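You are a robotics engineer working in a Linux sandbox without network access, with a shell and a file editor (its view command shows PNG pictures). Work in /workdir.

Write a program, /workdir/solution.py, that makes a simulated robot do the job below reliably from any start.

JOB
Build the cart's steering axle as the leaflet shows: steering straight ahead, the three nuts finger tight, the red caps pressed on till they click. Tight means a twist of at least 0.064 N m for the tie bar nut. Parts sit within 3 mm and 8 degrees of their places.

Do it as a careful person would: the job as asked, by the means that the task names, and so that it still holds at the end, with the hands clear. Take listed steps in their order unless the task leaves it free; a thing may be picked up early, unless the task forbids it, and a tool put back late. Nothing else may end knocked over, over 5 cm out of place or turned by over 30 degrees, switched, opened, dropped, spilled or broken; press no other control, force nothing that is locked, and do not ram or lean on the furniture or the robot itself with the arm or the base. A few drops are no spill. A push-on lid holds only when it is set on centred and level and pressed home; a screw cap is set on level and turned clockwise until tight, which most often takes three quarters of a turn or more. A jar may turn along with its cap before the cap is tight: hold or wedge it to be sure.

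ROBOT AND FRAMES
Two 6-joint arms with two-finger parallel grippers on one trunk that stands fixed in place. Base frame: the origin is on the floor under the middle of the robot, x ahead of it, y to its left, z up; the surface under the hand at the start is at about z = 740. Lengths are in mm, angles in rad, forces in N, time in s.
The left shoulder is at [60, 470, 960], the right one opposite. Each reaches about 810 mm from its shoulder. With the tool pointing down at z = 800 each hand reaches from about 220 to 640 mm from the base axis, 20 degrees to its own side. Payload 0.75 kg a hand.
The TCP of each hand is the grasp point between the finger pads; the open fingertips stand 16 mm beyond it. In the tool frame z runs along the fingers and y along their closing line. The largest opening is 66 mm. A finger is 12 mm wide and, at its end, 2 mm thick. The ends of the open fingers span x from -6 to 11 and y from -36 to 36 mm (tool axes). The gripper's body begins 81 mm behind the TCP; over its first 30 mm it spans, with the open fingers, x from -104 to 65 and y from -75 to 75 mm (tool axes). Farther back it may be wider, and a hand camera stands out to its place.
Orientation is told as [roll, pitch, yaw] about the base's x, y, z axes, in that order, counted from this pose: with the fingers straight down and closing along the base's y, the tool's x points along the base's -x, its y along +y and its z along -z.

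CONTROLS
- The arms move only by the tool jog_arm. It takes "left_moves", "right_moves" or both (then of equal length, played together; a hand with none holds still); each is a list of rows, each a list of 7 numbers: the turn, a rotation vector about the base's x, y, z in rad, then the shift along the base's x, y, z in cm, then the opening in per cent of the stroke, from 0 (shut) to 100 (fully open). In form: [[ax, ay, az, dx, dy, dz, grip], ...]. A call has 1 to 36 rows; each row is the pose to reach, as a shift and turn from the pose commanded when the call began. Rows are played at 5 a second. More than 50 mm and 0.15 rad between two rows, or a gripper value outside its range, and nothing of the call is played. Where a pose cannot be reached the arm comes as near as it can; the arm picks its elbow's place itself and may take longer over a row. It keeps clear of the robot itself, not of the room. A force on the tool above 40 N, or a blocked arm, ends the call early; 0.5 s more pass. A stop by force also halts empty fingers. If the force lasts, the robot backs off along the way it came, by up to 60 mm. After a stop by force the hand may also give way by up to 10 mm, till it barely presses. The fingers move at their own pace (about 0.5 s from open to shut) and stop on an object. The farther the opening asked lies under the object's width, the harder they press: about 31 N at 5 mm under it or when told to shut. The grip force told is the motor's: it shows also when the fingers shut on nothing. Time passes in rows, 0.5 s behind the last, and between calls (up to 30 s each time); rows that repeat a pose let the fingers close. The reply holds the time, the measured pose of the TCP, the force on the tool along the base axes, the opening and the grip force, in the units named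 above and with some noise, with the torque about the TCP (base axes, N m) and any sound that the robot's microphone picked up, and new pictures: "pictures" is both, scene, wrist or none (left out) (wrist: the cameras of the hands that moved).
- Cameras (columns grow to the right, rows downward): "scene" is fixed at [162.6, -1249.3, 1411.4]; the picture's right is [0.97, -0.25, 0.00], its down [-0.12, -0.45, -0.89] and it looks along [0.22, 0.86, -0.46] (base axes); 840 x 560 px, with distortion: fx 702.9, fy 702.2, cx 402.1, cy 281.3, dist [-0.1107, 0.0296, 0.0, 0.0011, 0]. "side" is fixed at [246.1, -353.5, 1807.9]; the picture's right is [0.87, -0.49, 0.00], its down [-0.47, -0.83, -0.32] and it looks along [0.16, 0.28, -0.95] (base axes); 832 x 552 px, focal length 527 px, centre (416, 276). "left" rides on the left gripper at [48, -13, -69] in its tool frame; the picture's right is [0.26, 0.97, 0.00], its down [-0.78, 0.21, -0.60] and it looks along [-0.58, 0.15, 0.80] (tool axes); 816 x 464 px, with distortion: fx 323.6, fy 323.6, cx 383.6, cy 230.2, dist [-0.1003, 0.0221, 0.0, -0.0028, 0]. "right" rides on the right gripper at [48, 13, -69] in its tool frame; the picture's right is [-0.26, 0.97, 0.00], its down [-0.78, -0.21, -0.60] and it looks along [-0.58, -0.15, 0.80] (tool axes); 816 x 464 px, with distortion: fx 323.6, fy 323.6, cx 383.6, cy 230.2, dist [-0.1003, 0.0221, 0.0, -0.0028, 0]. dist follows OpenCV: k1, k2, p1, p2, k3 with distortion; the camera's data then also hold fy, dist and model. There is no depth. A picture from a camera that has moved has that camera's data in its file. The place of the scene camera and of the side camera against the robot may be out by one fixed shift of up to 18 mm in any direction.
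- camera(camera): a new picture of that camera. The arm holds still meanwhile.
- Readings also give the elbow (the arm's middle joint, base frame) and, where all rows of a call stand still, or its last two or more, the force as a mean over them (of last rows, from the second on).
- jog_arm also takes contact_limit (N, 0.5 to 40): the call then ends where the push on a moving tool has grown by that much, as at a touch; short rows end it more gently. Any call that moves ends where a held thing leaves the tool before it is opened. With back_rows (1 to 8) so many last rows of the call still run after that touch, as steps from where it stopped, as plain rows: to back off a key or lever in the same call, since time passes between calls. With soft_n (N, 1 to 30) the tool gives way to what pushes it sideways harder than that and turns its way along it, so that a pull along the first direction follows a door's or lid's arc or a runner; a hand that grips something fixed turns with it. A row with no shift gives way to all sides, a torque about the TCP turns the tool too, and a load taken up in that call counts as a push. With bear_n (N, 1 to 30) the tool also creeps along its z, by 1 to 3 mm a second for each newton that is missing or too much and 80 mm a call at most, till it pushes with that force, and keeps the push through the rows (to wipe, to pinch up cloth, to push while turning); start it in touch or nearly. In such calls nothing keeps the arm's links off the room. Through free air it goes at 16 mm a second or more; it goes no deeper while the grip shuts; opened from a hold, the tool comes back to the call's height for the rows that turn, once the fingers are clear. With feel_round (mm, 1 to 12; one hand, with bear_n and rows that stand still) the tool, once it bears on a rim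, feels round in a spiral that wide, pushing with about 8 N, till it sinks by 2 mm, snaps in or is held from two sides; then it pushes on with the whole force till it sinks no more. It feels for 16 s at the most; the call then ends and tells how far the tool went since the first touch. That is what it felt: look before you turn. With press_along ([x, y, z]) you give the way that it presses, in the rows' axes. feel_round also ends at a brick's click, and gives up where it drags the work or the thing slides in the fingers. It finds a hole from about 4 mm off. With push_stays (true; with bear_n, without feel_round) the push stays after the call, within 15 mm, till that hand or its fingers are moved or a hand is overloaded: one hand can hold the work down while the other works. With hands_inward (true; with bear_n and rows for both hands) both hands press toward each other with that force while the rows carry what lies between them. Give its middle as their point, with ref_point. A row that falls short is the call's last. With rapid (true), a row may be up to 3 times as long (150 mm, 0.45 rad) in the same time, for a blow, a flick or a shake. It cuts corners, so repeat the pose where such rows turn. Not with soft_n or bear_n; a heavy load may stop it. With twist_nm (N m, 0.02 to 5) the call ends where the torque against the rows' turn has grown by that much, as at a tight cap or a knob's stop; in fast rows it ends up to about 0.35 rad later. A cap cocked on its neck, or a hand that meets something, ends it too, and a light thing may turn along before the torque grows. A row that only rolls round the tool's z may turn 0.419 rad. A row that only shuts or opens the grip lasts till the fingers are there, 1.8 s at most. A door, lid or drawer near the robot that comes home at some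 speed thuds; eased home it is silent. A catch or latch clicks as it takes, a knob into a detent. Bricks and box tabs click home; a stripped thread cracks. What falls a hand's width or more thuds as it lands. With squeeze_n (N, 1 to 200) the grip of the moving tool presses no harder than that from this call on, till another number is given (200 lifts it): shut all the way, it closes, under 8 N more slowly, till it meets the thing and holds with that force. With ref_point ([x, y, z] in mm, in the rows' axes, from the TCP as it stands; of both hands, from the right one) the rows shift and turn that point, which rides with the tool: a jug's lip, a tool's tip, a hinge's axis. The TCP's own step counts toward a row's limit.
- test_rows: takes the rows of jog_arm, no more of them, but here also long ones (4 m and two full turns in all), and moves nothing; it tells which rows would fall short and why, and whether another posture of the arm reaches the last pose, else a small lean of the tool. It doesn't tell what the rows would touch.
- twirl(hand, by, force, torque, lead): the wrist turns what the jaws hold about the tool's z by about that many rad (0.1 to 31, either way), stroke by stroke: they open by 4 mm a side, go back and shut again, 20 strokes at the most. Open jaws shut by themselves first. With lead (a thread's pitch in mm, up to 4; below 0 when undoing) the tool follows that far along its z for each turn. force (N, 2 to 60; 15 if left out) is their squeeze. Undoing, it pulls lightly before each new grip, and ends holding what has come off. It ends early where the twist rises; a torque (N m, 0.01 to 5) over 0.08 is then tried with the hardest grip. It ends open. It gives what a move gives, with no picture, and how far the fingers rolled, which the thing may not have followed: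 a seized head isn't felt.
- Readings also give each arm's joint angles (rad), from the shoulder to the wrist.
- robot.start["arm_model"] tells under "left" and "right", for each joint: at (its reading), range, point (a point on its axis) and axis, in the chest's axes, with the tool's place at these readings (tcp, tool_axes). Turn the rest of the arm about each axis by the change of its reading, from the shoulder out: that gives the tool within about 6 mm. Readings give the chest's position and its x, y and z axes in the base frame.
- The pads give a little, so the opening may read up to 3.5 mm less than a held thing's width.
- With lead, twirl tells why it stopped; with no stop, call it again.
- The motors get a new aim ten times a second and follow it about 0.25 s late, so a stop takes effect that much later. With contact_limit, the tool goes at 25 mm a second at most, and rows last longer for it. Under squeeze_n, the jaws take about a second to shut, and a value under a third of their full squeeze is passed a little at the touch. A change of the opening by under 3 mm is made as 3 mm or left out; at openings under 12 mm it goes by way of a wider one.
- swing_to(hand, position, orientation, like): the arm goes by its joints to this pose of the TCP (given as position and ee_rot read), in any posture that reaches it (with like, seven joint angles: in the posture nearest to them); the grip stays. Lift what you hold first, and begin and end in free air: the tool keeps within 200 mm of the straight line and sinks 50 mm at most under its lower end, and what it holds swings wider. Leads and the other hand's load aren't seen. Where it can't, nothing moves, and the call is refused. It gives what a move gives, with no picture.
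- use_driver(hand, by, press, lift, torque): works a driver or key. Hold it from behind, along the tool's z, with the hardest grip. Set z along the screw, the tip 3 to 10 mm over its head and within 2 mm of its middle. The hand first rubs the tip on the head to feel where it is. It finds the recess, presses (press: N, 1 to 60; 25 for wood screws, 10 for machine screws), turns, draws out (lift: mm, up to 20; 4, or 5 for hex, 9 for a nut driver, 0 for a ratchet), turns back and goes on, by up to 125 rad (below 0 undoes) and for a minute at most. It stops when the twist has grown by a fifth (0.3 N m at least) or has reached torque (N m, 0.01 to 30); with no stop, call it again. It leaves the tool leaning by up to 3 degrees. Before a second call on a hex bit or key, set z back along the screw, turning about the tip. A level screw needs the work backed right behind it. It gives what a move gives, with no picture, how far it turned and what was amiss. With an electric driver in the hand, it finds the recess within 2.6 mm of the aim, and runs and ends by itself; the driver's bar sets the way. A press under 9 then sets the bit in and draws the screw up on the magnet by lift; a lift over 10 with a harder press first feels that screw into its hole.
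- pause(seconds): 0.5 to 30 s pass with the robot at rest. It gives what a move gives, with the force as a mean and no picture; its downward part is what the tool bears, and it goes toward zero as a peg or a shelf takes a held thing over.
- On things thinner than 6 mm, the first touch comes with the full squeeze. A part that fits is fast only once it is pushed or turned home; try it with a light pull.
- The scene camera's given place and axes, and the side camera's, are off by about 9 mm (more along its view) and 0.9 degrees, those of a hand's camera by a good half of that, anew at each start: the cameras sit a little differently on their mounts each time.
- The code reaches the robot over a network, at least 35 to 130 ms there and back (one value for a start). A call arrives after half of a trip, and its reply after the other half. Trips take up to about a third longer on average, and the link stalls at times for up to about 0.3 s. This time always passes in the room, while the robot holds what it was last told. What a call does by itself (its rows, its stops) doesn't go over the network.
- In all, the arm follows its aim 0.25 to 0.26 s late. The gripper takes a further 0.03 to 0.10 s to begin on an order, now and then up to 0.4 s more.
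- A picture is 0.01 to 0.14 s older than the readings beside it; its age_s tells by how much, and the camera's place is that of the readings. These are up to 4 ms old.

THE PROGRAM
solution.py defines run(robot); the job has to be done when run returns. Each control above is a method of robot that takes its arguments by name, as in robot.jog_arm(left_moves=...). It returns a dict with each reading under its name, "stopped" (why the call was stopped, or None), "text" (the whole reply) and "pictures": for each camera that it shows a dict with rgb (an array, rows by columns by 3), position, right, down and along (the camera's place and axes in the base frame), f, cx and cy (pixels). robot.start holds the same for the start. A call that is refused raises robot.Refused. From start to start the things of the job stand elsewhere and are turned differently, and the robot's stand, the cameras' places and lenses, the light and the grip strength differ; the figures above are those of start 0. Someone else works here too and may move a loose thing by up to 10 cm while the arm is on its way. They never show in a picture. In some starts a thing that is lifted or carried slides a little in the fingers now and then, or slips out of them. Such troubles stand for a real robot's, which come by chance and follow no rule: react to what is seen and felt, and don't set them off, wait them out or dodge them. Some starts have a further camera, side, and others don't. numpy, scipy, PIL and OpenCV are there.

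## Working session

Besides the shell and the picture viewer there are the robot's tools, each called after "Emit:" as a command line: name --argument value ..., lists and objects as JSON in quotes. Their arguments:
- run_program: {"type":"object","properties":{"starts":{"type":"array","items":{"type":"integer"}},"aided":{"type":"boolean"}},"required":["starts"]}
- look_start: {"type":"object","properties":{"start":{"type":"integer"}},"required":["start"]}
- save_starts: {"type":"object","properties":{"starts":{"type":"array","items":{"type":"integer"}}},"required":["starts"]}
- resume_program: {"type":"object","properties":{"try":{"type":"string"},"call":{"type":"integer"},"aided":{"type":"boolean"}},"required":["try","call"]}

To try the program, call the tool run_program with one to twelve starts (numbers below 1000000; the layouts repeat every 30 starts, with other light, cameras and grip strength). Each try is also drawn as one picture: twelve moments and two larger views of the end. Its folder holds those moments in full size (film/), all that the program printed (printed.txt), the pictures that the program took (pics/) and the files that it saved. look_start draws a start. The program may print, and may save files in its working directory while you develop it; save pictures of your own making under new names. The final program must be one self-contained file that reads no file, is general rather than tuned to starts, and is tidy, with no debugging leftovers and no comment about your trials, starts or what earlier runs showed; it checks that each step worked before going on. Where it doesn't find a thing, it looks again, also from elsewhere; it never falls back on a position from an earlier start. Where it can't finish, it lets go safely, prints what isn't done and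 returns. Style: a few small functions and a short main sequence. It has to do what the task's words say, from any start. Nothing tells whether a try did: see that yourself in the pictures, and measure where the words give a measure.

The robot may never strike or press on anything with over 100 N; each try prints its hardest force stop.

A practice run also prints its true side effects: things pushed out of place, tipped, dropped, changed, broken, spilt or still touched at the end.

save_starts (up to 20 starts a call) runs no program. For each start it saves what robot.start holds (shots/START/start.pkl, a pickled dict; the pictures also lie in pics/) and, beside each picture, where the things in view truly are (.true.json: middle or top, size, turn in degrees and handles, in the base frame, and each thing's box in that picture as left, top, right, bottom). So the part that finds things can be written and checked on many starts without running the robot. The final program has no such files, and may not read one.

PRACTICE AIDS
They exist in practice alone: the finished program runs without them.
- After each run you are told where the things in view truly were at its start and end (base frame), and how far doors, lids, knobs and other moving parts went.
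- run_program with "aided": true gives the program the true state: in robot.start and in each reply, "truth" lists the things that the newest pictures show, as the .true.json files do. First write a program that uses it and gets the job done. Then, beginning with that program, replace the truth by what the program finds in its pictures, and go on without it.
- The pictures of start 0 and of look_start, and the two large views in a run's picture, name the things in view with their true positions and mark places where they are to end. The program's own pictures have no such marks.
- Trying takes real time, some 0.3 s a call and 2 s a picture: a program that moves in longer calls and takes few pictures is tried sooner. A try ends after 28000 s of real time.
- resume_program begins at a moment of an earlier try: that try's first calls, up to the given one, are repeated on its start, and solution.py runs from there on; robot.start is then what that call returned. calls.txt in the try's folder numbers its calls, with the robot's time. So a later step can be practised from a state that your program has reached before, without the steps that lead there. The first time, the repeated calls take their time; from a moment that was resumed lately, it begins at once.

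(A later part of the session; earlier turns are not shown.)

```bash
cd /workdir; cat src/e_calibration.py; sed -n 1,260p src/f_finding.py
```

```text
# ---------------------------------------------------------------- finding the jig and the arms' errors

ERROR_SPREAD = np.array([30, 30, 10] + [0.06] + [0.04] * 5 + [0.6] * 3 + [5] * 3 + [0.008] * 3)


def find_beam(view):
    """Where the beam's dark shape lies in a picture: how well it matches, and its pose."""
    cell, half = 3.0, 110
    ground = (np.mgrid[-half:half + 1, -half:half + 1] * cell).reshape(2, -1).T
    points = np.c_[ground, np.full(len(ground), 12.0)]
    pixels = view.pixels(points)
    seen = view.inside(pixels) & np.isinf(cast(view.eye, unit(points - view.eye), view.fingers)[0])
    dark = TESTS['black'](*view.colours(pixels.reshape(2 * half + 1, -1, 2))) > 0
    image, best = ((dark - 0.1) * seen.reshape(dark.shape)).astype('f4'), (0, None)
    for yaw in np.arange(-0.3, 0.31, 0.04):
        ahead, y = ((np.mgrid[-66:67, -70:71] * cell).transpose(1, 2, 0) @ turn(Z * yaw)[:2, :2]).transpose(2, 0, 1)
        x, y = abs(ahead), abs(y)
        tube, tabs = (x < 13) & (y < 165), (x > 15) & (x < 50) & (abs(y - 85) < 16)
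        around = (x < 60) & (y < 195) & ((x > 25) | (y > 180)) & ((x > 54) | (abs(y - 85) > 26))
        bar = (abs(ahead - 152) < 25) & (y < 150)
        shape = (tube + 2.0 * tabs - 0.5 * around + 0.4 * bar).astype('f4')
        scores = cv2.filter2D(image, -1, shape, borderType=cv2.BORDER_CONSTANT) / shape.clip(0).sum()
        if scores.max() > best[0]:
            best = scores.max(), pose((*ground[scores.argmax()], 0), turn(Z * yaw))
    return best


def fit_errors(arm, views, prior, reaches):
    """Fits the arm's errors to the edges of the jig and of its own fingers. Gives the share that fits in each view."""
    for reach in reaches:
        found = []
        for view in views:
            arm.place_view(view)
            scene = [(JIG, np.eye(4))]
            view_reach = reach if view is views[-1] or reach < 4 else 4
            found.append((view.edges(JIG, np.eye(4), scene, view_reach),
                          [view.edges(solids[:1], T, scene, 1.5 * view_reach) for solids, T in view.fingers]))

        def misses(errors):
            parts = []
            for view, (jig, tips) in zip(views, found):
                camera, tool = arm.camera(view, errors), arm.tool(view.q, errors)
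                parts.append(view.misses(jig, np.eye(4), camera))
                parts += [0.4 * view.misses(tip, tool @ pose(Y * side * view.opening / 2), camera) for side, tip in zip(FINGERS, tips)]
            return np.concatenate(parts)
        arm.errors = solve(misses, arm.errors, prior, ERROR_SPREAD, max(reach / 3, 0.6), 5)[0]
    for view in views:
        arm.place_view(view)
    return np.array([(abs(view.misses(jig, np.eye(4))) < 1.2).sum() / max(len(jig[0]), 50) for view, (jig, _) in zip(views, found)])
# ---------------------------------------------------------------- finding the parts

class Part:
    def __init__(self, kind, T):
        self.kind, self.pose, self.seat, self.fast = kind, T, None, False

    @property
    def middle(self):
        return carry(self.pose, self.kind.middle)

    @property
    def tilt(self):
        return angle_between(self.pose[:3, 2], Z)


def disc(radius):
    return cv2.getStructuringElement(cv2.MORPH_ELLIPSE, (2 * max(1, round(radius)) + 1,) * 2)


class Relief:
    """The height of a scene over a grid."""
    CELL, CORNER, SHAPE = 1.5, np.array([-260.0, -760.0]), (500, 1014)

    def __init__(self, scene, base=None):
        self.heights = np.full(self.SHAPE, TABLE_TOP, 'f4') if base is None else base.heights.copy()
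        self.grown = {0: self.heights}
        for solids, T in scene:
            for solid in solids:
                cells = self.cells(carry(T, solid.corners))
                region = tuple(slice(low, high + 1) for low, high in zip(cells.min(1), cells.max(1)))
                ground = np.mgrid[region].reshape(2, -1).T * self.CELL + self.CORNER
                eye = np.r_[ground.mean(0), 1e5]
                rays = unit(np.c_[ground, np.zeros(len(ground))] - eye)
                tops = eye[2] + rays[:, 2] * cast(eye, rays, [([solid], T)])[0]
                self.heights[region] = np.maximum(self.heights[region], tops.reshape(self.heights[region].shape))

    def cells(self, points):
        cells = ((points[..., :2] - self.CORNER) / self.CELL).round().astype(int)
        return np.moveaxis(cells.clip(0, np.array(self.SHAPE) - 1), -1, 0)

    def under(self, points, margin=0):
        """The greatest height within a margin of each point."""
        if margin not in self.grown:
            self.grown[margin] = cv2.dilate(self.heights, disc(margin / self.CELL))
        return self.grown[margin][tuple(self.cells(points))]

    def clearance(self, points, margin=0):
        return (points[..., 2] - self.under(points, margin)).min(-1)


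JIG_RELIEF = Relief([(JIG[1:], np.eye(4))])
SCREEN = np.mgrid[-1.5:1.6:0.024, -0.8:0.8:0.024].transpose(1, 2, 0)


class Patch:
    """The piece of a picture round a place, as evidence for colours: 1 for, -1 against, 0 if explained or hidden."""
    SIZE = 101

    def __init__(self, view, middle, radius, scene):
        self.eye, self.distance, self.scale = view.eye, norm(middle - view.eye), (self.SIZE - 1) / 2 / radius
        self.axes = righting(view.eye - middle)
        grid = (np.mgrid[:self.SIZE, :self.SIZE].reshape(2, -1).T - self.SIZE // 2) / self.scale
        points = middle + grid @ self.axes[:2]
        far, met = cast(view.eye, unit(points - view.eye), scene + view.fingers)
        self.far, self.met = (a.reshape(self.SIZE, -1) for a in (far, met))
        pixels = view.pixels(points).reshape(self.SIZE, -1, 2)
        self.inside = view.inside(pixels) & (norm(view.flat(points), axis=1) < 1.8).reshape(self.SIZE, -1)
        self.stretch = norm(points - view.eye, axis=1).reshape(self.SIZE, -1) / self.distance
        self.channels, self.images, self.wood = view.colours(pixels), {}, np.isin(self.met, list(WOOD_COLOURS))
        around = self.channels[:, self.wood & self.inside & (self.channels[0] > 50)]
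        self.hue = np.median(around / around[0], 1) if around.shape[1] > 1000 else None

    def judged(self, colour):
        """The channels as a colour's test needs them: evened for glare and shade on the wood round about, which it may resemble."""
        if self.hue is None or colour not in WOOD_HUES:
            return self.channels
        channels = self.channels * (WOOD_HUES[colour] / self.hue).clip(0.8, 1.35)[:, None, None]
        mirrored = (colour in ('white', 'rim')) & ndimage.binary_erosion(self.wood, iterations=3)
        return channels * np.where(mirrored, (90 / channels[0].clip(20)).clip(1), 1)

    def evidence(self, colour):
        if colour not in self.images:
            image = TESTS[colour](*self.judged(colour)).clip(-1, 1)
            alike = np.isin(self.met, [colour, 'paper', 'hand', 'mirror', ''] + LOOKALIKES.get(colour, []))
            image = np.where(cv2.dilate(alike.astype('u1'), disc(1.5 * self.scale)), image.clip(None, 0), image)
            closed = cv2.morphologyEx((image > 0).astype('u1'), cv2.MORPH_CLOSE, disc(self.scale * (6 if colour == 'brass' else 1)))
            image = np.where(ndimage.binary_fill_holes(closed), image.clip(0.7), image)
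            self.images[colour] = cv2.GaussianBlur(image.astype('f4'), (0, 0), 0.8)
        return self.images[colour]

    def project(self, points):
        """The cells that points fall on, and whether they can be seen."""
        local = (points - self.eye) @ self.axes.T
        cells = (local[..., :2] * (self.distance * self.scale / (-local[..., 2:]).clip(1)) + self.SIZE / 2).astype(int)
        within = ((cells >= 0) & (cells < self.SIZE)).all(-1)
        cells = tuple(np.moveaxis(cells.clip(0, self.SIZE - 1), -1, 0))
        return cells, within & self.inside[cells] & (self.far[cells] > self.stretch[cells] * -local[..., 2] - 8)

    def vote(self, colour, points, areas):
        """The evidence over the area that each set of surface patches covers, and that area."""
        cells, seen = self.project(points)
        covered = (areas @ self.axes[2]).clip(0)
        if colour in ('white', 'rim'):
            covered *= (unit(areas)[..., 2] * 2 + (0.7 if colour == 'white' else -0.3)).clip(0, 1)
        return (self.evidence(colour)[cells] * seen * covered).sum(-1), (covered * np.where(seen, 1, 0.3)).sum(-1)


def agreement(kind, poses, patches):
    """For each pose, the area over which the pictures agree with a part's colours less that where they do not, and its area."""
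    total = np.zeros((2, len(poses)))
    for colour, points, areas in kind.marks:
        points, areas = carry(poses, points), areas @ np.swapaxes(poses[:, :3, :3], 1, 2)
        total += np.sum([patch.vote(colour, points, areas) for patch in patches], 0)
    return total


def posed(kind, middles, rotations):
    return pose(middles - rotations @ kind.middle, rotations)


def rested(kind, poses, relief):
    return shifted(poses, -relief.clearance(carry(poses, kind.skin))[..., None] * Z)


def search(kind, guess, spread, tilts, patches, relief):
    """The pose near a guessed middle, at rest with about one of these tilts, that agrees best with the pictures."""
    random, count = np.random.default_rng(0), 500 if kind.turns > 1 else 2500
    first, last = random.uniform(-np.pi, np.pi, (2, count)) * (0.07 if kind is LEAFLET else 1)
    rotations = Rotation.from_euler('ZYZ', np.c_[first, random.choice(tilts, count), last]).as_matrix()
    poses = rested(kind, posed(kind, guess + random.normal(0, spread / 2, (count, 3)), rotations), relief)
    shift, angle, free = spread / 3, 0.35, Z if len(tilts) == 1 else 1
    for _ in range(9):
        overlap, area = agreement(kind, poses, patches)
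        afloat = abs(relief.clearance(carry(poses, kind.skin)))
        best = poses[np.argsort(0.025 * afloat.clip(0, 8) * area.mean() - overlap)[:20]]
        shift, angle, children = shift * 0.7, angle * 0.72, best[(random.random(200) ** 2 * 20).astype(int)]
        middles = carry(children, [kind.middle])[:, 0] + random.normal(0, shift, (200, 3)) * (1, 1, 0.5)
        children = posed(kind, middles, turn(random.normal(0, angle, (200, 3)) * free) @ children[:, :3, :3])
        floating = 0 if len(tilts) == 1 else 80
        poses = np.concatenate([best, children[:floating], rested(kind, children[floating:], relief)])
    return best[0]


def fit_edges(bodies, views, scene, spread, reaches):
    """Fits the values that place some bodies to their edges. Gives the values and the share of the edges that fits."""
    values = np.zeros(len(spread))
    for reach in reaches:
        placed = bodies(values)
        edges = [(view, rank, view.edges(*body, scene + placed, reach)) for view in views for rank, body in enumerate(placed)]

        def misses(values):
            placed = bodies(values)
            return np.concatenate([view.misses(found, placed[rank][1]) for view, rank, found in edges])
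        values = solve(misses, values, 0, np.maximum(spread, 1e-4), max(reach / 3, 0.6), 5)[0]
    return values, np.exp(-misses(values) ** 2).sum() / max(sum(len(found[0]) for *_, found in edges), 12)


def refine(kind, T, views, scene, spread, reaches, frame=None):
    """Fits a part's pose, free by a spread of shifts and turns in a frame. Gives it and the share of its edges that fits."""
    frame = pose(carry(T, kind.middle)) if frame is None else frame
    own = inverse(frame) @ T
    change, share = fit_edges(lambda six: [(kind.solids, frame @ nudge(six) @ own)], views, scene, spread, reaches)
    return frame @ nudge(change) @ own, share


def flipped(kind, T):
    return T @ pose(Z * kind.height, turn(X * np.pi))


def hollowness(T, views):
    """How much darker the middle of a cap's lower face looks than its rim, in the views that show that face."""
    values = []
    for view in views:
        if unit(T[:3, 3] - view.eye) @ T[:3, 2] > 0.25:
            rings = np.array([np.c_[circle(0, 0, radius), np.zeros(32)] for radius in (4.5, 8.6)])
            inner, outer = view.colours(view.pixels(carry(T, rings)))[0]
            values.append(1 - np.percentile(inner, 25) / max(np.median(outer), 1))
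    return values


def shows_nylon(T, views):
    """Whether a nut's top face has a ring that is greener than the brass inside and outside of it."""
    offsets, best = np.mgrid[-1.5:1.6:0.3, -1.5:1.6:0.3, 0:1].reshape(3, -1, 1).transpose(1, 2, 0), 0
    rings = np.vstack([np.c_[circle(0, 0, radius, 24), np.full(24, NUT.height)] + offsets for radius in (2.9, 4.3, 5.6)])
    for view in views:
        if unit(view.eye - T[:3, 3]) @ T[:3, 2] > 0.45:
            colours = view.sample(view.rgb, view.pixels(carry(T, rings))) * view.balance() + 3
            inner, ring, outer = np.split(colours[..., 1] / colours[..., 0], 3)
            best = max(best, np.median(ring - np.maximum(inner, outer), 1).max())
    return best > 0.033


def right_way_round(kind, T, views):
    """Settles which end of a round part is which."""
    other = flipped(kind, T)
    if kind is CAP:
        votes = [value - 0.2 for value in hollowness(T, views)] + [0.2 - value for value in hollowness(other, views)]
        return T if sum(votes) >= 0 else other
    return other if kind.even and T[2, 2] < 0 else T


def squared(kind, T):
    """The same pose of a round part with its y axis level, or of the tie bar with its ends as they are fitted."""
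    if kind is TIE_BAR:
        return T @ pose(rotation=turn(Z * np.pi * (T[0, 0] < 0)))
    return T @ pose(rotation=turn(Z * np.arctan2(T[2, 1], T[2, 0] + 1e-6))) if kind.turns > 6 else T


def propped(kind, T, relief):
    """Whether there is something that a part at this pose could lean on."""
    points = carry(T, kind.skin)
    return relief.under(points, 3).max() - relief.under(points).min() > 2 and kind is not TIE_BAR


def locate(kind, guess, spread, views, scene, relief):
    """A part's pose near a guessed middle, how well it agrees with the pictures (up to 1) and how much of them it explains."""
    patches, found = [Patch(view, guess, kind.radius + 1.5 * spread, scene) for view in views], []
    for tilts in kind.rests + [kind.slants]:
        level = len(tilts) == 1
        T = search(kind, guess, spread, tilts, patches, relief)
        spreads = [3, 3, 0.4, 0, 0, 0.3] if level else [3, 3, 1.5] + [3 / kind.radius] * 3
        T, share = refine(kind, T, views, scene, spreads, (5, 3, 2) if kind.turns > 1 else (12, 6, 3, 2))
        overlap, area = agreement(kind, T[None], patches)[:, 0]
        merit = max(overlap, 0) * (share + 0.3) * (1.1 if level else 1)
        if kind is NUT and T[2, 2] > 0.7:
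            merit *= 2 if shows_nylon(T, views) else 0.5
        if level or propped(kind, T, relief):
            found.append((T, max(overlap / max(area, 1), 2 * share - 1 if kind is WASHER else -1), merit))
        if found[0][1] < -0.3:
            break
    T, score, merit = max(found, key=lambda entry: entry[2])
    if kind is NUT:
        spot = carry(T, kind.middle) + np.mgrid[-4:5, -4:5, 0:1].T[0]
        score = min(score, 25 * np.mean([np.median(view.sample(view.glitter, view.pixels(spot))) for view in views]) - 0.6)
    return squared(kind, right_way_round(kind, T, views)), score, merit


def sightings(colour, height, views, scene):
    """The places, most telling first, where the pictures show a colour that the scene does not explain."""
    heat = np.zeros(np.array(Relief.SHAPE) // 4 + 1)
    flat = np.mgrid[-1.5:1.6:0.008, -0.8:0.8:0.008].transpose(1, 2, 0)
    for view in views:
        pixels = view.distort(flat)
        margins = TESTS[colour](*view.colours(pixels))
        if colour == 'brass':
            margins = np.where(view.sample(view.glitter, pixels) > 0.045, margins + 0.5, 0)
        shown = flat[(margins > 0.3) & view.inside(pixels)]
        rays = view.rays(shown)
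        far, keep = cast(view.eye, rays, scene + view.fingers)[0], True
        for aside in circle(0, 0, 0.01, 4):
            keep &= np.isin(cast(view.eye, view.rays(shown + aside), scene + view.fingers)[1], ['board', 'table']) & (far < 480)
        points = view.eye + rays[keep] * (far[keep] + height / rays[keep, 2])[:, None]
        own = np.zeros_like(heat)
        np.add.at(own, tuple(JIG_RELIEF.cells(points) // 4), (far[keep] * 0.008) ** 2)
        heat += np.sqrt(ndimage.gaussian_filter(own, 4 if colour == 'black' else 1.2))
    peaks = np.argwhere((heat == ndimage.maximum_filter(heat, 5)) & (heat > 1))
    places = (peaks[np.argsort(-heat[tuple(peaks.T)])] * 4 + 1.5) * Relief.CELL + Relief.CORNER
    places = places[(places[:, 0] > TABLE_EDGE + 4) & (places[:, 0] < 330) & (abs(places[:, 1] + 40) < 600)]
    return np.c_[places, JIG_RELIEF.under(places) + height]
```

```bash
cd /workdir; sed -n 261,430p src/f_finding.py; cat src/g_moving.py
```

```text
def best_views(views, place, scene, count):
    """The nearest views that show a place, from different sides."""
    around = place + 6 * Z + 10 * np.array([Z, X, -X, Y, -Y])
    left, chosen = [view for view in views if view.shows(around, scene).sum() >= 4], []
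    while left and len(chosen) < count:
        chosen.append(min(left, key=lambda view: norm(view.eye - place) + sum(
            300 * max(0, 0.5 - angle_between(view.eye - place, other.eye - place)) for other in chosen)))
        left.remove(chosen[-1])
    return chosen


class Bench:
    """The jig and the parts that have been found."""
    WANTED = [(TIE_BAR, 1), (YOKE, 1), (LEFT_KNUCKLE, 1), (RIGHT_KNUCKLE, 1), (DRAWBAR_PIN, 1), (CAP, 3), (SPACER, 3),
              (WASHER, 3), (COLLAR, 3), (NUT, 3)]

    def __init__(self, arms):
        self.arms, self.views, self.beam, self.lost = arms, [], Part(BEAM, np.eye(4)), np.zeros(3)
        self.parts, self.avoided, self.misfits = [Part(LEAFLET, pose((205, -80, 0)))], [], 0

    def of(self, kind):
        return [part for part in self.parts if part.kind is kind]

    @property
    def tied(self):
        return any(bar.seat for bar in self.of(TIE_BAR))

    def loose(self, kind):
        return [part for part in self.of(kind) if not part.seat]

    def occupant(self, kind, seat):
        return next((part for part in self.of(kind) if part.seat and norm(part.pose[:3, 3] - seat.pose[:3, 3]) < 20), None)

    def nearest_arm(self, place):
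        return min(self.arms, key=lambda arm: norm(place - arm.shoulder) + 25 * arm.parked)

    def strike_off(self, part):
        self.parts = [other for other in self.parts if other is not part]
        self.lost = part.middle * (1, 1, 0)

    def scene(self, *without):
        left_out = [*without] + [arm.load for arm in self.arms]
        return [(JIG, np.eye(4))] + [(part.kind.solids, part.pose) for part in self.parts if part not in left_out]

    def relief(self, *without):
        return Relief(self.scene(*without)[1:], JIG_RELIEF)

    def ground(self, *without):
        """The relief on which loose parts lie, under the axle as well as beside it."""
        return self.relief(*without, *[part for part in self.parts if part.seat])

    def covers(self, part, margin):
        """Whether the axle hangs over a part on the board, so that lifting the part would hook it."""
        axle = Relief([(other.kind.solids, other.pose) for other in self.parts if other.seat])
        return part.middle[2] < BEAM_TOP and axle.under(carry(part.pose, part.kind.skin), margin).max() > BEAM_TOP + 9

    def missing(self):
        return [kind for kind, count in self.WANTED if len(self.of(kind)) < count]

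    def swing(self, link, angle):
        """Notes a link's angle, and with that the places of what rides on it or is tied to it."""
        fitted = [part for part in self.parts if part.seat]
        for part in fitted:
            if part is link or (self.tied and link.kind in LINKS and part.kind in LINKS):
                play = 0 if part is link else 0.02
                part.pose = pose(part.pose[:3, 3], turn(Z * np.clip(yaw_of(part.pose), angle - play, angle + play)))
        for part in fitted:
            part.pose = pose(part.seat.pose[:3, 3], part.pose[:3, :3])

    @contextlib.contextmanager
    def swung(self, link, angle):
        """Supposes for a while that a link stands at an angle."""
        poses = [part.pose for part in self.parts]
        self.swing(link, angle)
        yield
        for part, T in zip(self.parts, poses):
            part.pose = T

    def likeliest_angle(self, view, link, sweep):
        """The angle of a link, within a sweep of the last known, at which the axle looks most like a picture."""
        moving = [part for part in self.parts if part.seat and (link in (part, part.seat.host) or self.tied and part.kind not in (COLLAR, CAP))]
        pixels = view.distort(SCREEN)
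        shown, channels = view.inside(pixels), view.colours(pixels)
        rays = view.rays(SCREEN[shown])
        free = np.isinf(cast(view.eye, rays, view.fingers)[0])
        evidence = {colour: TESTS[colour](*channels)[shown][free].clip(-1, 1) for colour in ('black', 'brass', 'blue')}
        evidence |= dict.fromkeys([*WOODS, 'stand', 'white', 'red'], -evidence['black'])
        behind, ground = cast(view.eye, rays[free], [(JIG, np.eye(4))] + [(part.kind.solids, part.pose) for part in self.parts if part not in moving])

        def likeness(angle):
            with self.swung(link, angle):
                far, met = cast(view.eye, rays[free], [(part.kind.solids, part.pose) for part in moving])
            met = np.where(far < behind, met, ground)
            return sum(values[met == colour].sum() for colour, values in evidence.items()) - 40 * abs(angle - now)
        now, count = yaw_of(link.pose), round(sweep / 0.05)
        rough = max(now + 0.05 * np.arange(-count, count + 1), key=likeness)
        return max(rough + np.array([-0.017, 0, 0.017]), key=likeness)

    def track(self, view, host, sweep=0.15):
        """Measures how a host has swung, if it is a link. Gives the shift by which this view sees the whole axle displaced."""
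        if host.kind in LINKS:
            self.swing(host, self.likeliest_angle(view, host, sweep))
        angle = yaw_of(host.pose)

        def bodies(values):
            self.swing(host, angle + values[3])
            return [(part.kind.solids, shifted(part.pose, values[:3])) for part in [self.beam] + self.parts if part.seat or part is self.beam]
        scene = [(JIG[:1], np.eye(4))] + [(part.kind.solids, part.pose) for part in self.parts if not part.seat]
        values, share = fit_edges(bodies, [view], scene, [1, 1, 0.5, 0.05], (10, 5, 3, 2) if host.kind in LINKS else (5, 3, 2))
        self.swing(host, angle + values[3])
        self.misfits = self.misfits + 1 if share < 0.2 else 0
        if self.misfits > 7:
            raise Stuck('the axle no longer stands as it was built')
        say('track', host.kind.name, round(share, 2), values[:3], round(np.degrees(angle + values[3]), 1))  # dev
        event('track', host.kind, shifted(host.pose, values[:3]), [view], self.parts, self.parts.index(host) if host in self.parts else -1)  # dev
        return values[:3]

    def sight(self, view, seat):
        """A seat's place as a view shows it: by the whole axle, and then by the seat's own stud if it has one."""
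        shift = self.track(view, seat.host)
        if seat.on_stud:
            scene = [(JIG, pose(shift))] + [([solid for solid in part.kind.solids if solid is not STUD], shifted(part.pose, shift * bool(part.seat)))
                                            for part in self.parts]
            own, share = fit_edges(lambda by: [([STUD], shifted(seat.host.pose, shift + by))], [view], scene, [1.2, 1.2, 0.3], (7, 4, 2.5))
            say('stud', own, round(share, 2))  # dev
            event('stud', seat.host.kind, shifted(seat.host.pose, shift + own), [view], self.parts, self.parts.index(seat.host))  # dev
            shift = shift + own
        return seat.pose[:3, 3] + shift

    def identify(self, kinds, place, spread, views):
        """The part of one of these kinds that the views show best at a place, and how well they agree with it."""
        scene, relief = self.scene(), self.ground()
        views = best_views(views, place, scene, 3)
        if len(views) < 2:
            return None, -1
        T, score, _, kind = max(((*locate(kind, place, spread, views, scene, relief), kind) for kind in kinds), key=lambda entry: entry[2])
        say('identify', kind.name, place[:2].round(), carry(T, kind.middle).round(), round(score, 2), round(np.degrees(angle_between(T[:3, 2], Z))))  # dev
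        part = Part(kind, T)
        return part, -1 if part.middle[0] < TABLE_EDGE + 5 or Relief(scene[1:2]).under(part.middle, 24) > TABLE_TOP else score

    def admit(self, part):
        new = (part.kind in self.missing() and all(norm(part.middle - other.middle) > 10 for other in self.parts)
               and all(norm(part.middle - place) > 25 for place in self.avoided))
        self.parts += [part] * new
        return new

    def find(self, kind, views):
        """Looks in these views for the missing parts of a kind and admits those that are plain. Gives the doubtful ones, the best first."""
        doubtful, spread = [], 40 if kind.turns == 1 else 30 if kind is DRAWBAR_PIN else 12
        places = [(np.add(place, kind.middle), 6) for place in {TIE_BAR: [BAR_REST], WASHER: PEGS}.get(kind, [])]
        if kind in self.missing():
            places += [(place, spread) for place in sightings(kind.colour, 30 if kind is DRAWBAR_PIN else 5, views, self.scene())[:8]]
        for place, spread in places:
            if kind in self.missing():
                rivals = [rival for rival in self.missing() if rival is kind or (rival.colour == kind.colour and spread > 6)]
                part, score = self.identify(rivals, place, spread, views)
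                if score > 0.45:
                    self.admit(part)
                elif score > 0.1:
                    doubtful.append((score, part))
        return [part for _, part in sorted(doubtful, key=lambda entry: -entry[0])]

    def find_leaflet(self):
        guess, scene = LEAFLET.middle + (240, -30, 0), self.scene()[:1]
        views = [best_views(self.views, np.array([225.0, y, 10.0]), scene, 2) for y in (-300, -150, 0, 150, 250)]
        patches = [Patch(view, guess * (1, 1, 0) - 70 * X, 400, scene) for view in dict.fromkeys(sum(views, []))]
        self.of(LEAFLET)[0].pose = search(LEAFLET, guess, 130, [0], patches, Relief([]))

# ---------------------------------------------------------------- moving about and looking

RAISE = np.array([0, -1.0, 0, 0, 1.0, 0])
PARKING = pose((250, 0, -10), DOWN)


def travel(bench, arm, goal, picture=False):
    """Takes the tool to a pose, over everything that stands between, once the other arm is out of the way."""
    for other in bench.arms:
        if other is not arm and not other.parked:
            park(bench, other)
    arm.aims.append(goal)
    hop(bench, arm, goal, picture)


def hop(bench, arm, goal, picture=False):
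    relief, points = bench.relief(arm.load), arm.hand_points()
    way = np.linspace(arm.q, arm.joints(goal), 30)
    for lift in np.arange(0, 0.5, 0.02):
        if relief.clearance(carry(arm.tool(way + lift * RAISE), points), 9).min() > 16 and clears_deck(way + lift * RAISE).all():
            break
    if not arm.follow([way[0] + lift * RAISE, way[-1] + lift * RAISE, way[-1]] if lift else [way[-1]], picture=picture):
        raise Trouble(f'the {arm.hand} arm was stopped on its way')


def park(bench, arm):
    hop(bench, arm, shifted(PARKING, arm.shoulder))
    arm.parked = True


def look_at(bench, arm, place, distance, earlier=(), floor=45):
    """A picture of a place, with the hand turned otherwise than at the earlier tool poses."""
    bearing = np.arctan2(*(place - arm.shoulder)[1::-1])
    angles = np.mgrid[bearing:bearing + 1, -0.6:0.31:0.15, -1.6:1.61:0.2].reshape(3, -1).T
    rotations = np.tile(Rotation.from_euler('ZYZ', angles).as_matrix() @ DOWN, (4, 1, 1))
    sights, further = rotations @ unit(np.array([-0.25, 0.1 * arm.side, 0.96])), np.repeat([1, 1.15, 1.35, 1.7], len(angles))
    tools = pose(place - sights * (distance * further)[:, None] - rotations @ arm.mount[:3, 3], rotations)
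    cost = 4 * further + 2 * sights[:, 2] + 0.1 * norm(arm.joints(tools) - arm.q, axis=1) + arm.dislike(tools)
    for tool in earlier:
        apart = Rotation.from_matrix(rotations @ tool[:3, :3].T).magnitude()
        cost += np.exp(-apart / 0.5) + np.exp(-angle_between(sights, place - carry(tool, arm.mount[:3, 3])) / 0.3)
    clear = bench.relief(arm.load).clearance(carry(tools, arm.hand_points()), 18) > floor
    cost[~(clear & arm.reaches(tools))] = np.inf
    if np.isinf(cost.min()):
        raise Trouble(f'the {arm.hand} hand cannot look at {place.round()}')
    travel(bench, arm, tools[cost.argmin()], picture=True)
    return arm.look()


def observe(bench, link, along=40, earlier=()):
    """Measures a link's angle from a picture of a place along its lever, and gives that picture."""
    place = carry(link.pose, X * along)
    view = look_at(bench, bench.nearest_arm(place), place, 170, [view.tool for view in earlier], 20)
    bench.track(view, link, 0.45)
    return view


def find_jig(bench, arm):
    """Places the arm roughly against the jig. Gives a view of the beam and what was known of the arm's errors before."""
    views, found = [], []
    for x, y in ((0, 0), (0, 40), (-60, 0), (60, 0), (0, -80), (0, 100)):
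        views.append(look_at(bench, arm, np.array([x, y * arm.side, 0.0]), 320, [view.tool for view in views], 70))
        found.append((*find_beam(views[-1]), views[-1]))
        score, beam_pose, view = max(found, key=lambda entry: entry[0])
        if score > 0.6 or (score > 0.45 and len(views) > 2):
            prior = arm.errors - np.r_[beam_pose[:3, 3], np.zeros(15)]
            arm.errors[:3] = carry(inverse(beam_pose), arm.shoulder)
            arm.errors[3] -= yaw_of(beam_pose)
            return view, prior
    raise Stuck(f'the {arm.hand} camera does not find the beam')


def calibrate(bench, arm):
    """Learns the arm's errors from views of the jig, which then go on over this arm's half of the table."""
    view, prior = find_jig(bench, arm)
    views = [view]
    fit_errors(arm, views, prior, (20, 12, 7, 4))
    for x, y, distance in SURVEY:
        place = np.array([x, y * arm.side, 0.0])
        views.append(look_at(bench, arm, place, distance, [view.tool for view in views if view.aims_near(place)]))
        fit_errors(arm, views, prior, (20, 12, 7, 4) if len(views) < 5 else (10, 5))
    if np.median(fit_errors(arm, views, prior, (3, 2.5))) < 0.4:
        raise Stuck(f"the {arm.hand} camera's pictures do not fit the jig")
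    bench.views += views


SURVEY = [(0, 60, 280), (0, 100, 240), (40, 40, 260), (0, 130, 180), (0, 85, 180), (130, 150, 260), (-90, 160, 240), (-90, 180, 240),
          (140, 260, 260), (150, 400, 280), (120, 420, 280), (-60, 400, 260), (-60, 380, 260)]
```

```bash
cd /workdir; cat src/h_planning.py
```

```text
# ---------------------------------------------------------------- planning grasps

PAD = np.array([3.4, 0, 13.0])
LEANS = np.arange(-24, 24) * np.pi / 24
YAWS = turn(Z * np.arange(8)[:, None] * np.pi / 4)
HOVER, ROOM, PLAY = 40.0, 12.0, 7.0
SPOTS = [np.array([x, y, 0.0]) for x in (-100, -72, 75, 105) for y in range(-360, 361, 40)]
ANGLES = np.linspace(-1.1, 1.1, 11)
SWEEP = np.vstack([carry(pose(Y * y, turn(Z * angle)), kind.skin)[:, :2] for kind, y in zip(LINKS, PINS) for angle in ANGLES])


class Seat:
    """Where a part belongs on another, how far over that place it has to start, and how far over it it is let go."""

    def __init__(self, host, place, rise, drop=0):
        self.host, self.place, self.rise, self.drop = host, place, rise, drop

    @property
    def pose(self):
        return pose(carry(self.host.pose, self.place))

    @property
    def on_stud(self):
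        return self.host.kind in LINKS and self.place[0] == LEVER


class Plan:
    """One carry: the hand, its poses at the grasp and at the release, the part's width and its pose at the release."""

    def __init__(self, cost, arm, tool, release=None, width=0, goal=None, final=False):
        self.cost, self.arm, self.tool, self.release = cost, arm, tool, release
        self.width, self.goal, self.final = width, goal, final


def cost_of(plan):
    return plan.cost


def links(bench):
    return [link for kind in LINKS for link in bench.of(kind)]


def swept(place, margin):
    """Whether the links come this near to a place as they swing."""
    return norm(SWEEP - place[:2], axis=1).min() < margin


@functools.cache
def grasps(kind):
    """Tool poses in the part's frame for each grip and lean, with their widths and costs.

    A grip at no height is taken with the fingertips' lowest corners on the ground.
    """
    points, closings, widths, costs = (np.array(column, float) for column in zip(*kind.grips))
    ahead = unit(np.cross(closings, -Z))
    rotations = np.stack([ahead, closings, np.cross(ahead, closings)], -1)[:, None] @ turn(Y * LEANS[:, None])
    low = 3 * (LEANS / 0.25).clip(-1, 1)
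    corners = np.c_[PAD[0] - low, 0 * low, FINGERTIPS[0, 2] + (5 - abs(low)) * np.tan(abs(LEANS).clip(0, 1))]
    pads = np.where(points[:, None, 2:] > 0, PAD, corners)
    return pose(points[:, None] - (rotations @ pads[..., None])[..., 0], rotations), widths, costs[:, None] + np.minimum(2 * LEANS ** 2, 1)


def access(arm, kind, T, relief, rise, room):
    """For each grasp on a part at this pose, its cost and the tool's pose, at the best of the part's turns."""
    own, widths, _ = grasps(kind)
    spins = pose(rotation=turn(Z * np.arange(kind.turns)[:, None] * 2 * np.pi / kind.turns))
    tools = (T @ spins)[:, None, None] @ own
    costs = np.full(tools.shape[:3], np.inf)
    for grip, width in enumerate(widths):
        able = (tools[:, grip, :, 2, 2] < -0.55) & (abs(tools[:, grip, :, 2, 1]) < 0.45)
        if able.any():
            able[able] = arm.reaches(tools[:, grip][able]) & arm.reaches(shifted(tools[:, grip][able], Z * rise))
        if able.any():
            costs[:, grip][able] = hand_cost(arm, tools[:, grip][able], width + room, relief)
    best = costs.argmin(0)
    return costs.min(0), np.take_along_axis(tools, best[None, ..., None, None], 0)[0]


def hand_cost(arm, tools, width, relief):
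    """How awkward these poses are for an open hand: leaning, stretched out, twisted, close to things or with a flat view."""
    points, q = carry(tools, hand_points(width)), arm.joints(tools)
    body = points[:, :len(BODY_SKIN)]
    cost = 6 * (1 + tools[:, 2, 2]) + 6 * tools[:, 2, 1] ** 2 + 0.1 * q[:, 5] ** 2 + 0.3 * q[:, 3] ** 2 + 3 * (0.85 - q[:, 2]).clip(0)
    cost += 0.5 * (unit(PAD - arm.mount[:3, 3]) @ tools[:, 2, :3].T).clip(None, -0.2) ** -2 - 0.5
    cost += 1.0 * (relief.clearance(points, 4.5) < -1) + 1.0 * (relief.clearance(body, 9) < 10) + arm.dislike(tools)
    return np.where((relief.clearance(points, 1.5) > -1) & (relief.clearance(body, 4.5) > 2), cost, np.inf)


def pair(arm, part, pick, put, slips=(0,), final=False):
    """The best plan with one grasp for both ends, or with leans that differ by a few steps for a tilted release."""
    _, widths, costs = grasps(part.kind)
    totals = np.array([pick[0] + costs + np.roll(put[0], -slip, 1) + 0.4 * slip ** 2 for slip in slips])
    slip, grip, lean = np.unravel_index(totals.argmin(), totals.shape)
    tool, release = pick[1][grip, lean], put[1][grip, (lean + slips[slip]) % len(LEANS)]
    return Plan(totals.min(), arm, tool, release, widths[grip], release @ inverse(tool) @ part.pose, final)


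def free_places(bench, part, toward, rotations):
    """The part's poses at free places on the board, those on its way toward a place first."""
    kind, relief = part.kind, bench.relief(part)
    spots = sorted(SPOTS, key=lambda spot: norm(spot - toward) + 0.6 * norm(spot - part.middle))
    poses = rested(kind, np.concatenate([posed(kind, spot, rotations) for spot in spots]), relief)
    points = carry(poses, kind.skin)
    return poses[(abs(relief.under(points, 18)) < 0.5).all(1) & (abs(relief.under(points)) < 0.5).all(1)]


def plan_carry(bench, part, seat, arms=None):
    """The best way to take a part to its seat, or else to a place on the board from which that is easier."""
    kind, around, relief = part.kind, bench.relief(), bench.relief(part)
    picks = {arm: access(arm, kind, part.pose, around, HOVER, ROOM) for arm in arms or bench.arms}
    puts = {arm: access(arm, kind, shifted(seat.pose, Z * seat.drop), relief, seat.rise + 10, PLAY) for arm in bench.arms}
    for costs, _ in puts.values():
        costs += (300 if kind is NUT else 5 * (kind.turns > 1)) * LEANS ** 2
    best = min((pair(arm, part, picks[arm], puts[arm], final=True) for arm in picks), key=cost_of)
    if bench.covers(part, 7.5):
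        return Plan(np.inf, best.arm, best.tool)
    if all(np.isinf(costs).all() for costs, _ in picks.values()):
        return min((plan_dislodging(bench, arm, part) for arm in picks), key=cost_of) if kind.turns > 1 else best
    if best.cost < 3.5 or kind is TIE_BAR:
        return best
    for rotations in [YAWS[:1] if kind.turns > 6 else YAWS] + [YAWS @ turn(Y * np.pi / 2)] * int(part.tilt > 1):
        relays = (plan_relay(part, stage, seat.drop, relief, picks, puts) for stage in free_places(bench, part, seat.pose[:3, 3], rotations)[:160])
        best = min([best, *itertools.islice((plan for plan in relays if np.isfinite(plan.cost)), 12)], key=cost_of)
        if np.isfinite(best.cost):
            break
    return best


def plan_relay(part, stage, drop, relief, picks, puts):
    """The best way to take a part to a pose on the board, with the cost of going on from there."""
    kind, slips = part.kind, range(-3, 4) if part.kind.turns > 1 else (0,)
    over = {arm: access(arm, kind, shifted(stage, Z * drop), relief, HOVER, ROOM) for arm in picks}
    plan = min((pair(arm, part, picks[arm], over[arm], slips) for arm in picks), key=cost_of)
    if np.isfinite(plan.cost):
        there = {arm: over[arm] if arm in over and not drop else access(arm, kind, stage, relief, HOVER, ROOM) for arm in puts}
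        onward = min(pair(arm, part, there[arm], puts[arm]).cost for arm in puts)
        if stage[2, 2] < 0.5:
            upright = access(plan.arm, kind, pose(stage[:3, 3] * (1, 1, 0)), relief, HOVER, ROOM)
            onward = min(onward, 5 + pair(plan.arm, part, there[plan.arm], upright, slips).cost)
        plan.cost += 2 + onward
    return plan


def plan_dislodging(bench, arm, part):
    """The best way to take a part that no proper grip reaches, and to lay it on a free place near by."""
    rough, relief, best = Part(part.kind.rough, part.pose), bench.relief(), Plan(np.inf, arm, None)
    pick = access(arm, rough.kind, part.pose, relief, HOVER, ROOM)
    if np.isfinite(pick[0]).any():
        for stage in free_places(bench, part, part.middle, YAWS[::2] @ part.pose[:3, :3])[:12]:
            best = min(best, pair(arm, rough, pick, access(arm, rough.kind, stage, relief, HOVER, ROOM)), key=cost_of)
    best.cost += 20
    return best


def grasp_cost(bench, part):
    if bench.covers(part, 7.5):
        return np.inf
    relief, costs = bench.relief(), grasps(part.kind)[2] + 3 * bench.covers(part, 15)
    return min((access(arm, part.kind, part.pose, relief, HOVER, ROOM)[0] + costs).min() for arm in bench.arms)


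def plan_uncovering(bench, part):
    """The link that hinders the grasp on a part and an angle at which it does so least, if there is such a link."""
    if not swept(part.middle, 70):
        return None
    best, least = None, grasp_cost(bench, part) - 1.8
    for link in bench.of(YOKE) if bench.tied else [link for link in links(bench) if link.seat and norm(link.middle - part.middle) < 170]:
        for angle in ANGLES:
            change = abs(angle - yaw_of(link.pose))
            with bench.swung(link, angle):
                cost = grasp_cost(bench, part) + 0.3 * change
            if cost < least and change > 0.1:
                best, least = (link, angle), cost
    return best


def plan_haul(bench, part, goal, relief):
    """The best way to hold a part by its handle, from where it is to a goal in a relief, with no need to unwind the wrist between."""
    handle, ends, plans = Part(part.kind.handle, part.pose), ((part.pose, bench.relief()), (goal, relief)), []
    for arm in bench.arms:
        pick, put = (access(arm, handle.kind, T, around, HOVER, ROOM) for T, around in ends)
        pick[0][abs(arm.joints(pick[1]) - arm.joints(put[1]))[..., 5] > np.pi] = np.inf
        plans.append(pair(arm, handle, pick, put))
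    return min(plans, key=cost_of)


def plan_swing(bench, link, angle):
    """The best way to swing a link to an angle, or else part of the way. Gives the plan, the link to hold and its last angle."""
    options, way = [], angle - yaw_of(link.pose)
    for share in (1, 0.6, 0.3):
        for held in links(bench) if bench.tied else [link]:
            aim = yaw_of(held.pose) + share * way
            with bench.swung(held, aim):
                goal, relief = held.pose, bench.relief()
            plan = plan_haul(bench, held, goal, relief)
            plan.cost += 2 * (held is not link) + 10 * (1 - share)
            options.append((plan, held, aim))
            if plan.cost < 4:
                return options[-1]
    return min(options, key=lambda option: option[0].cost)


def plan_touch(bench, place):
    """The best way to reach a place high on the axle: with the hand upright, and the arm bent enough to move finely."""
    plans, leans = [], np.arange(0, 0.7, 0.02)
    for arm in bench.arms:
        rotations = turn(Z * np.arctan2(*(place - arm.shoulder)[1::-1])) @ turn(-Y * leans[:, None]) @ DOWN
        tools = pose(place - rotations @ PAD, rotations)
        costs = leans + 0.5 * (0.9 - arm.joints(tools)[:, 2]).clip(0) + 10 * ~arm.reaches(shifted(tools, Z * 30))
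        plans.append(Plan(costs.min(), arm, tools[costs.argmin()]))
    return min(plans, key=cost_of)


def handy_angle(bench, link):
    """The angle of a link at which a hand works well at its stud, with a liking for the angle that it has."""
    def cost(angle):
        place = link.pose[:3, 3] + turn(Z * angle) @ (LEVER, 0, 20)
        return plan_touch(bench, place).cost + 0.05 * (angle != now) + 0.03 * abs(angle) + 0.01 * abs(angle - now)
    now = yaw_of(link.pose)
    return min([now, *ANGLES], key=cost)
```

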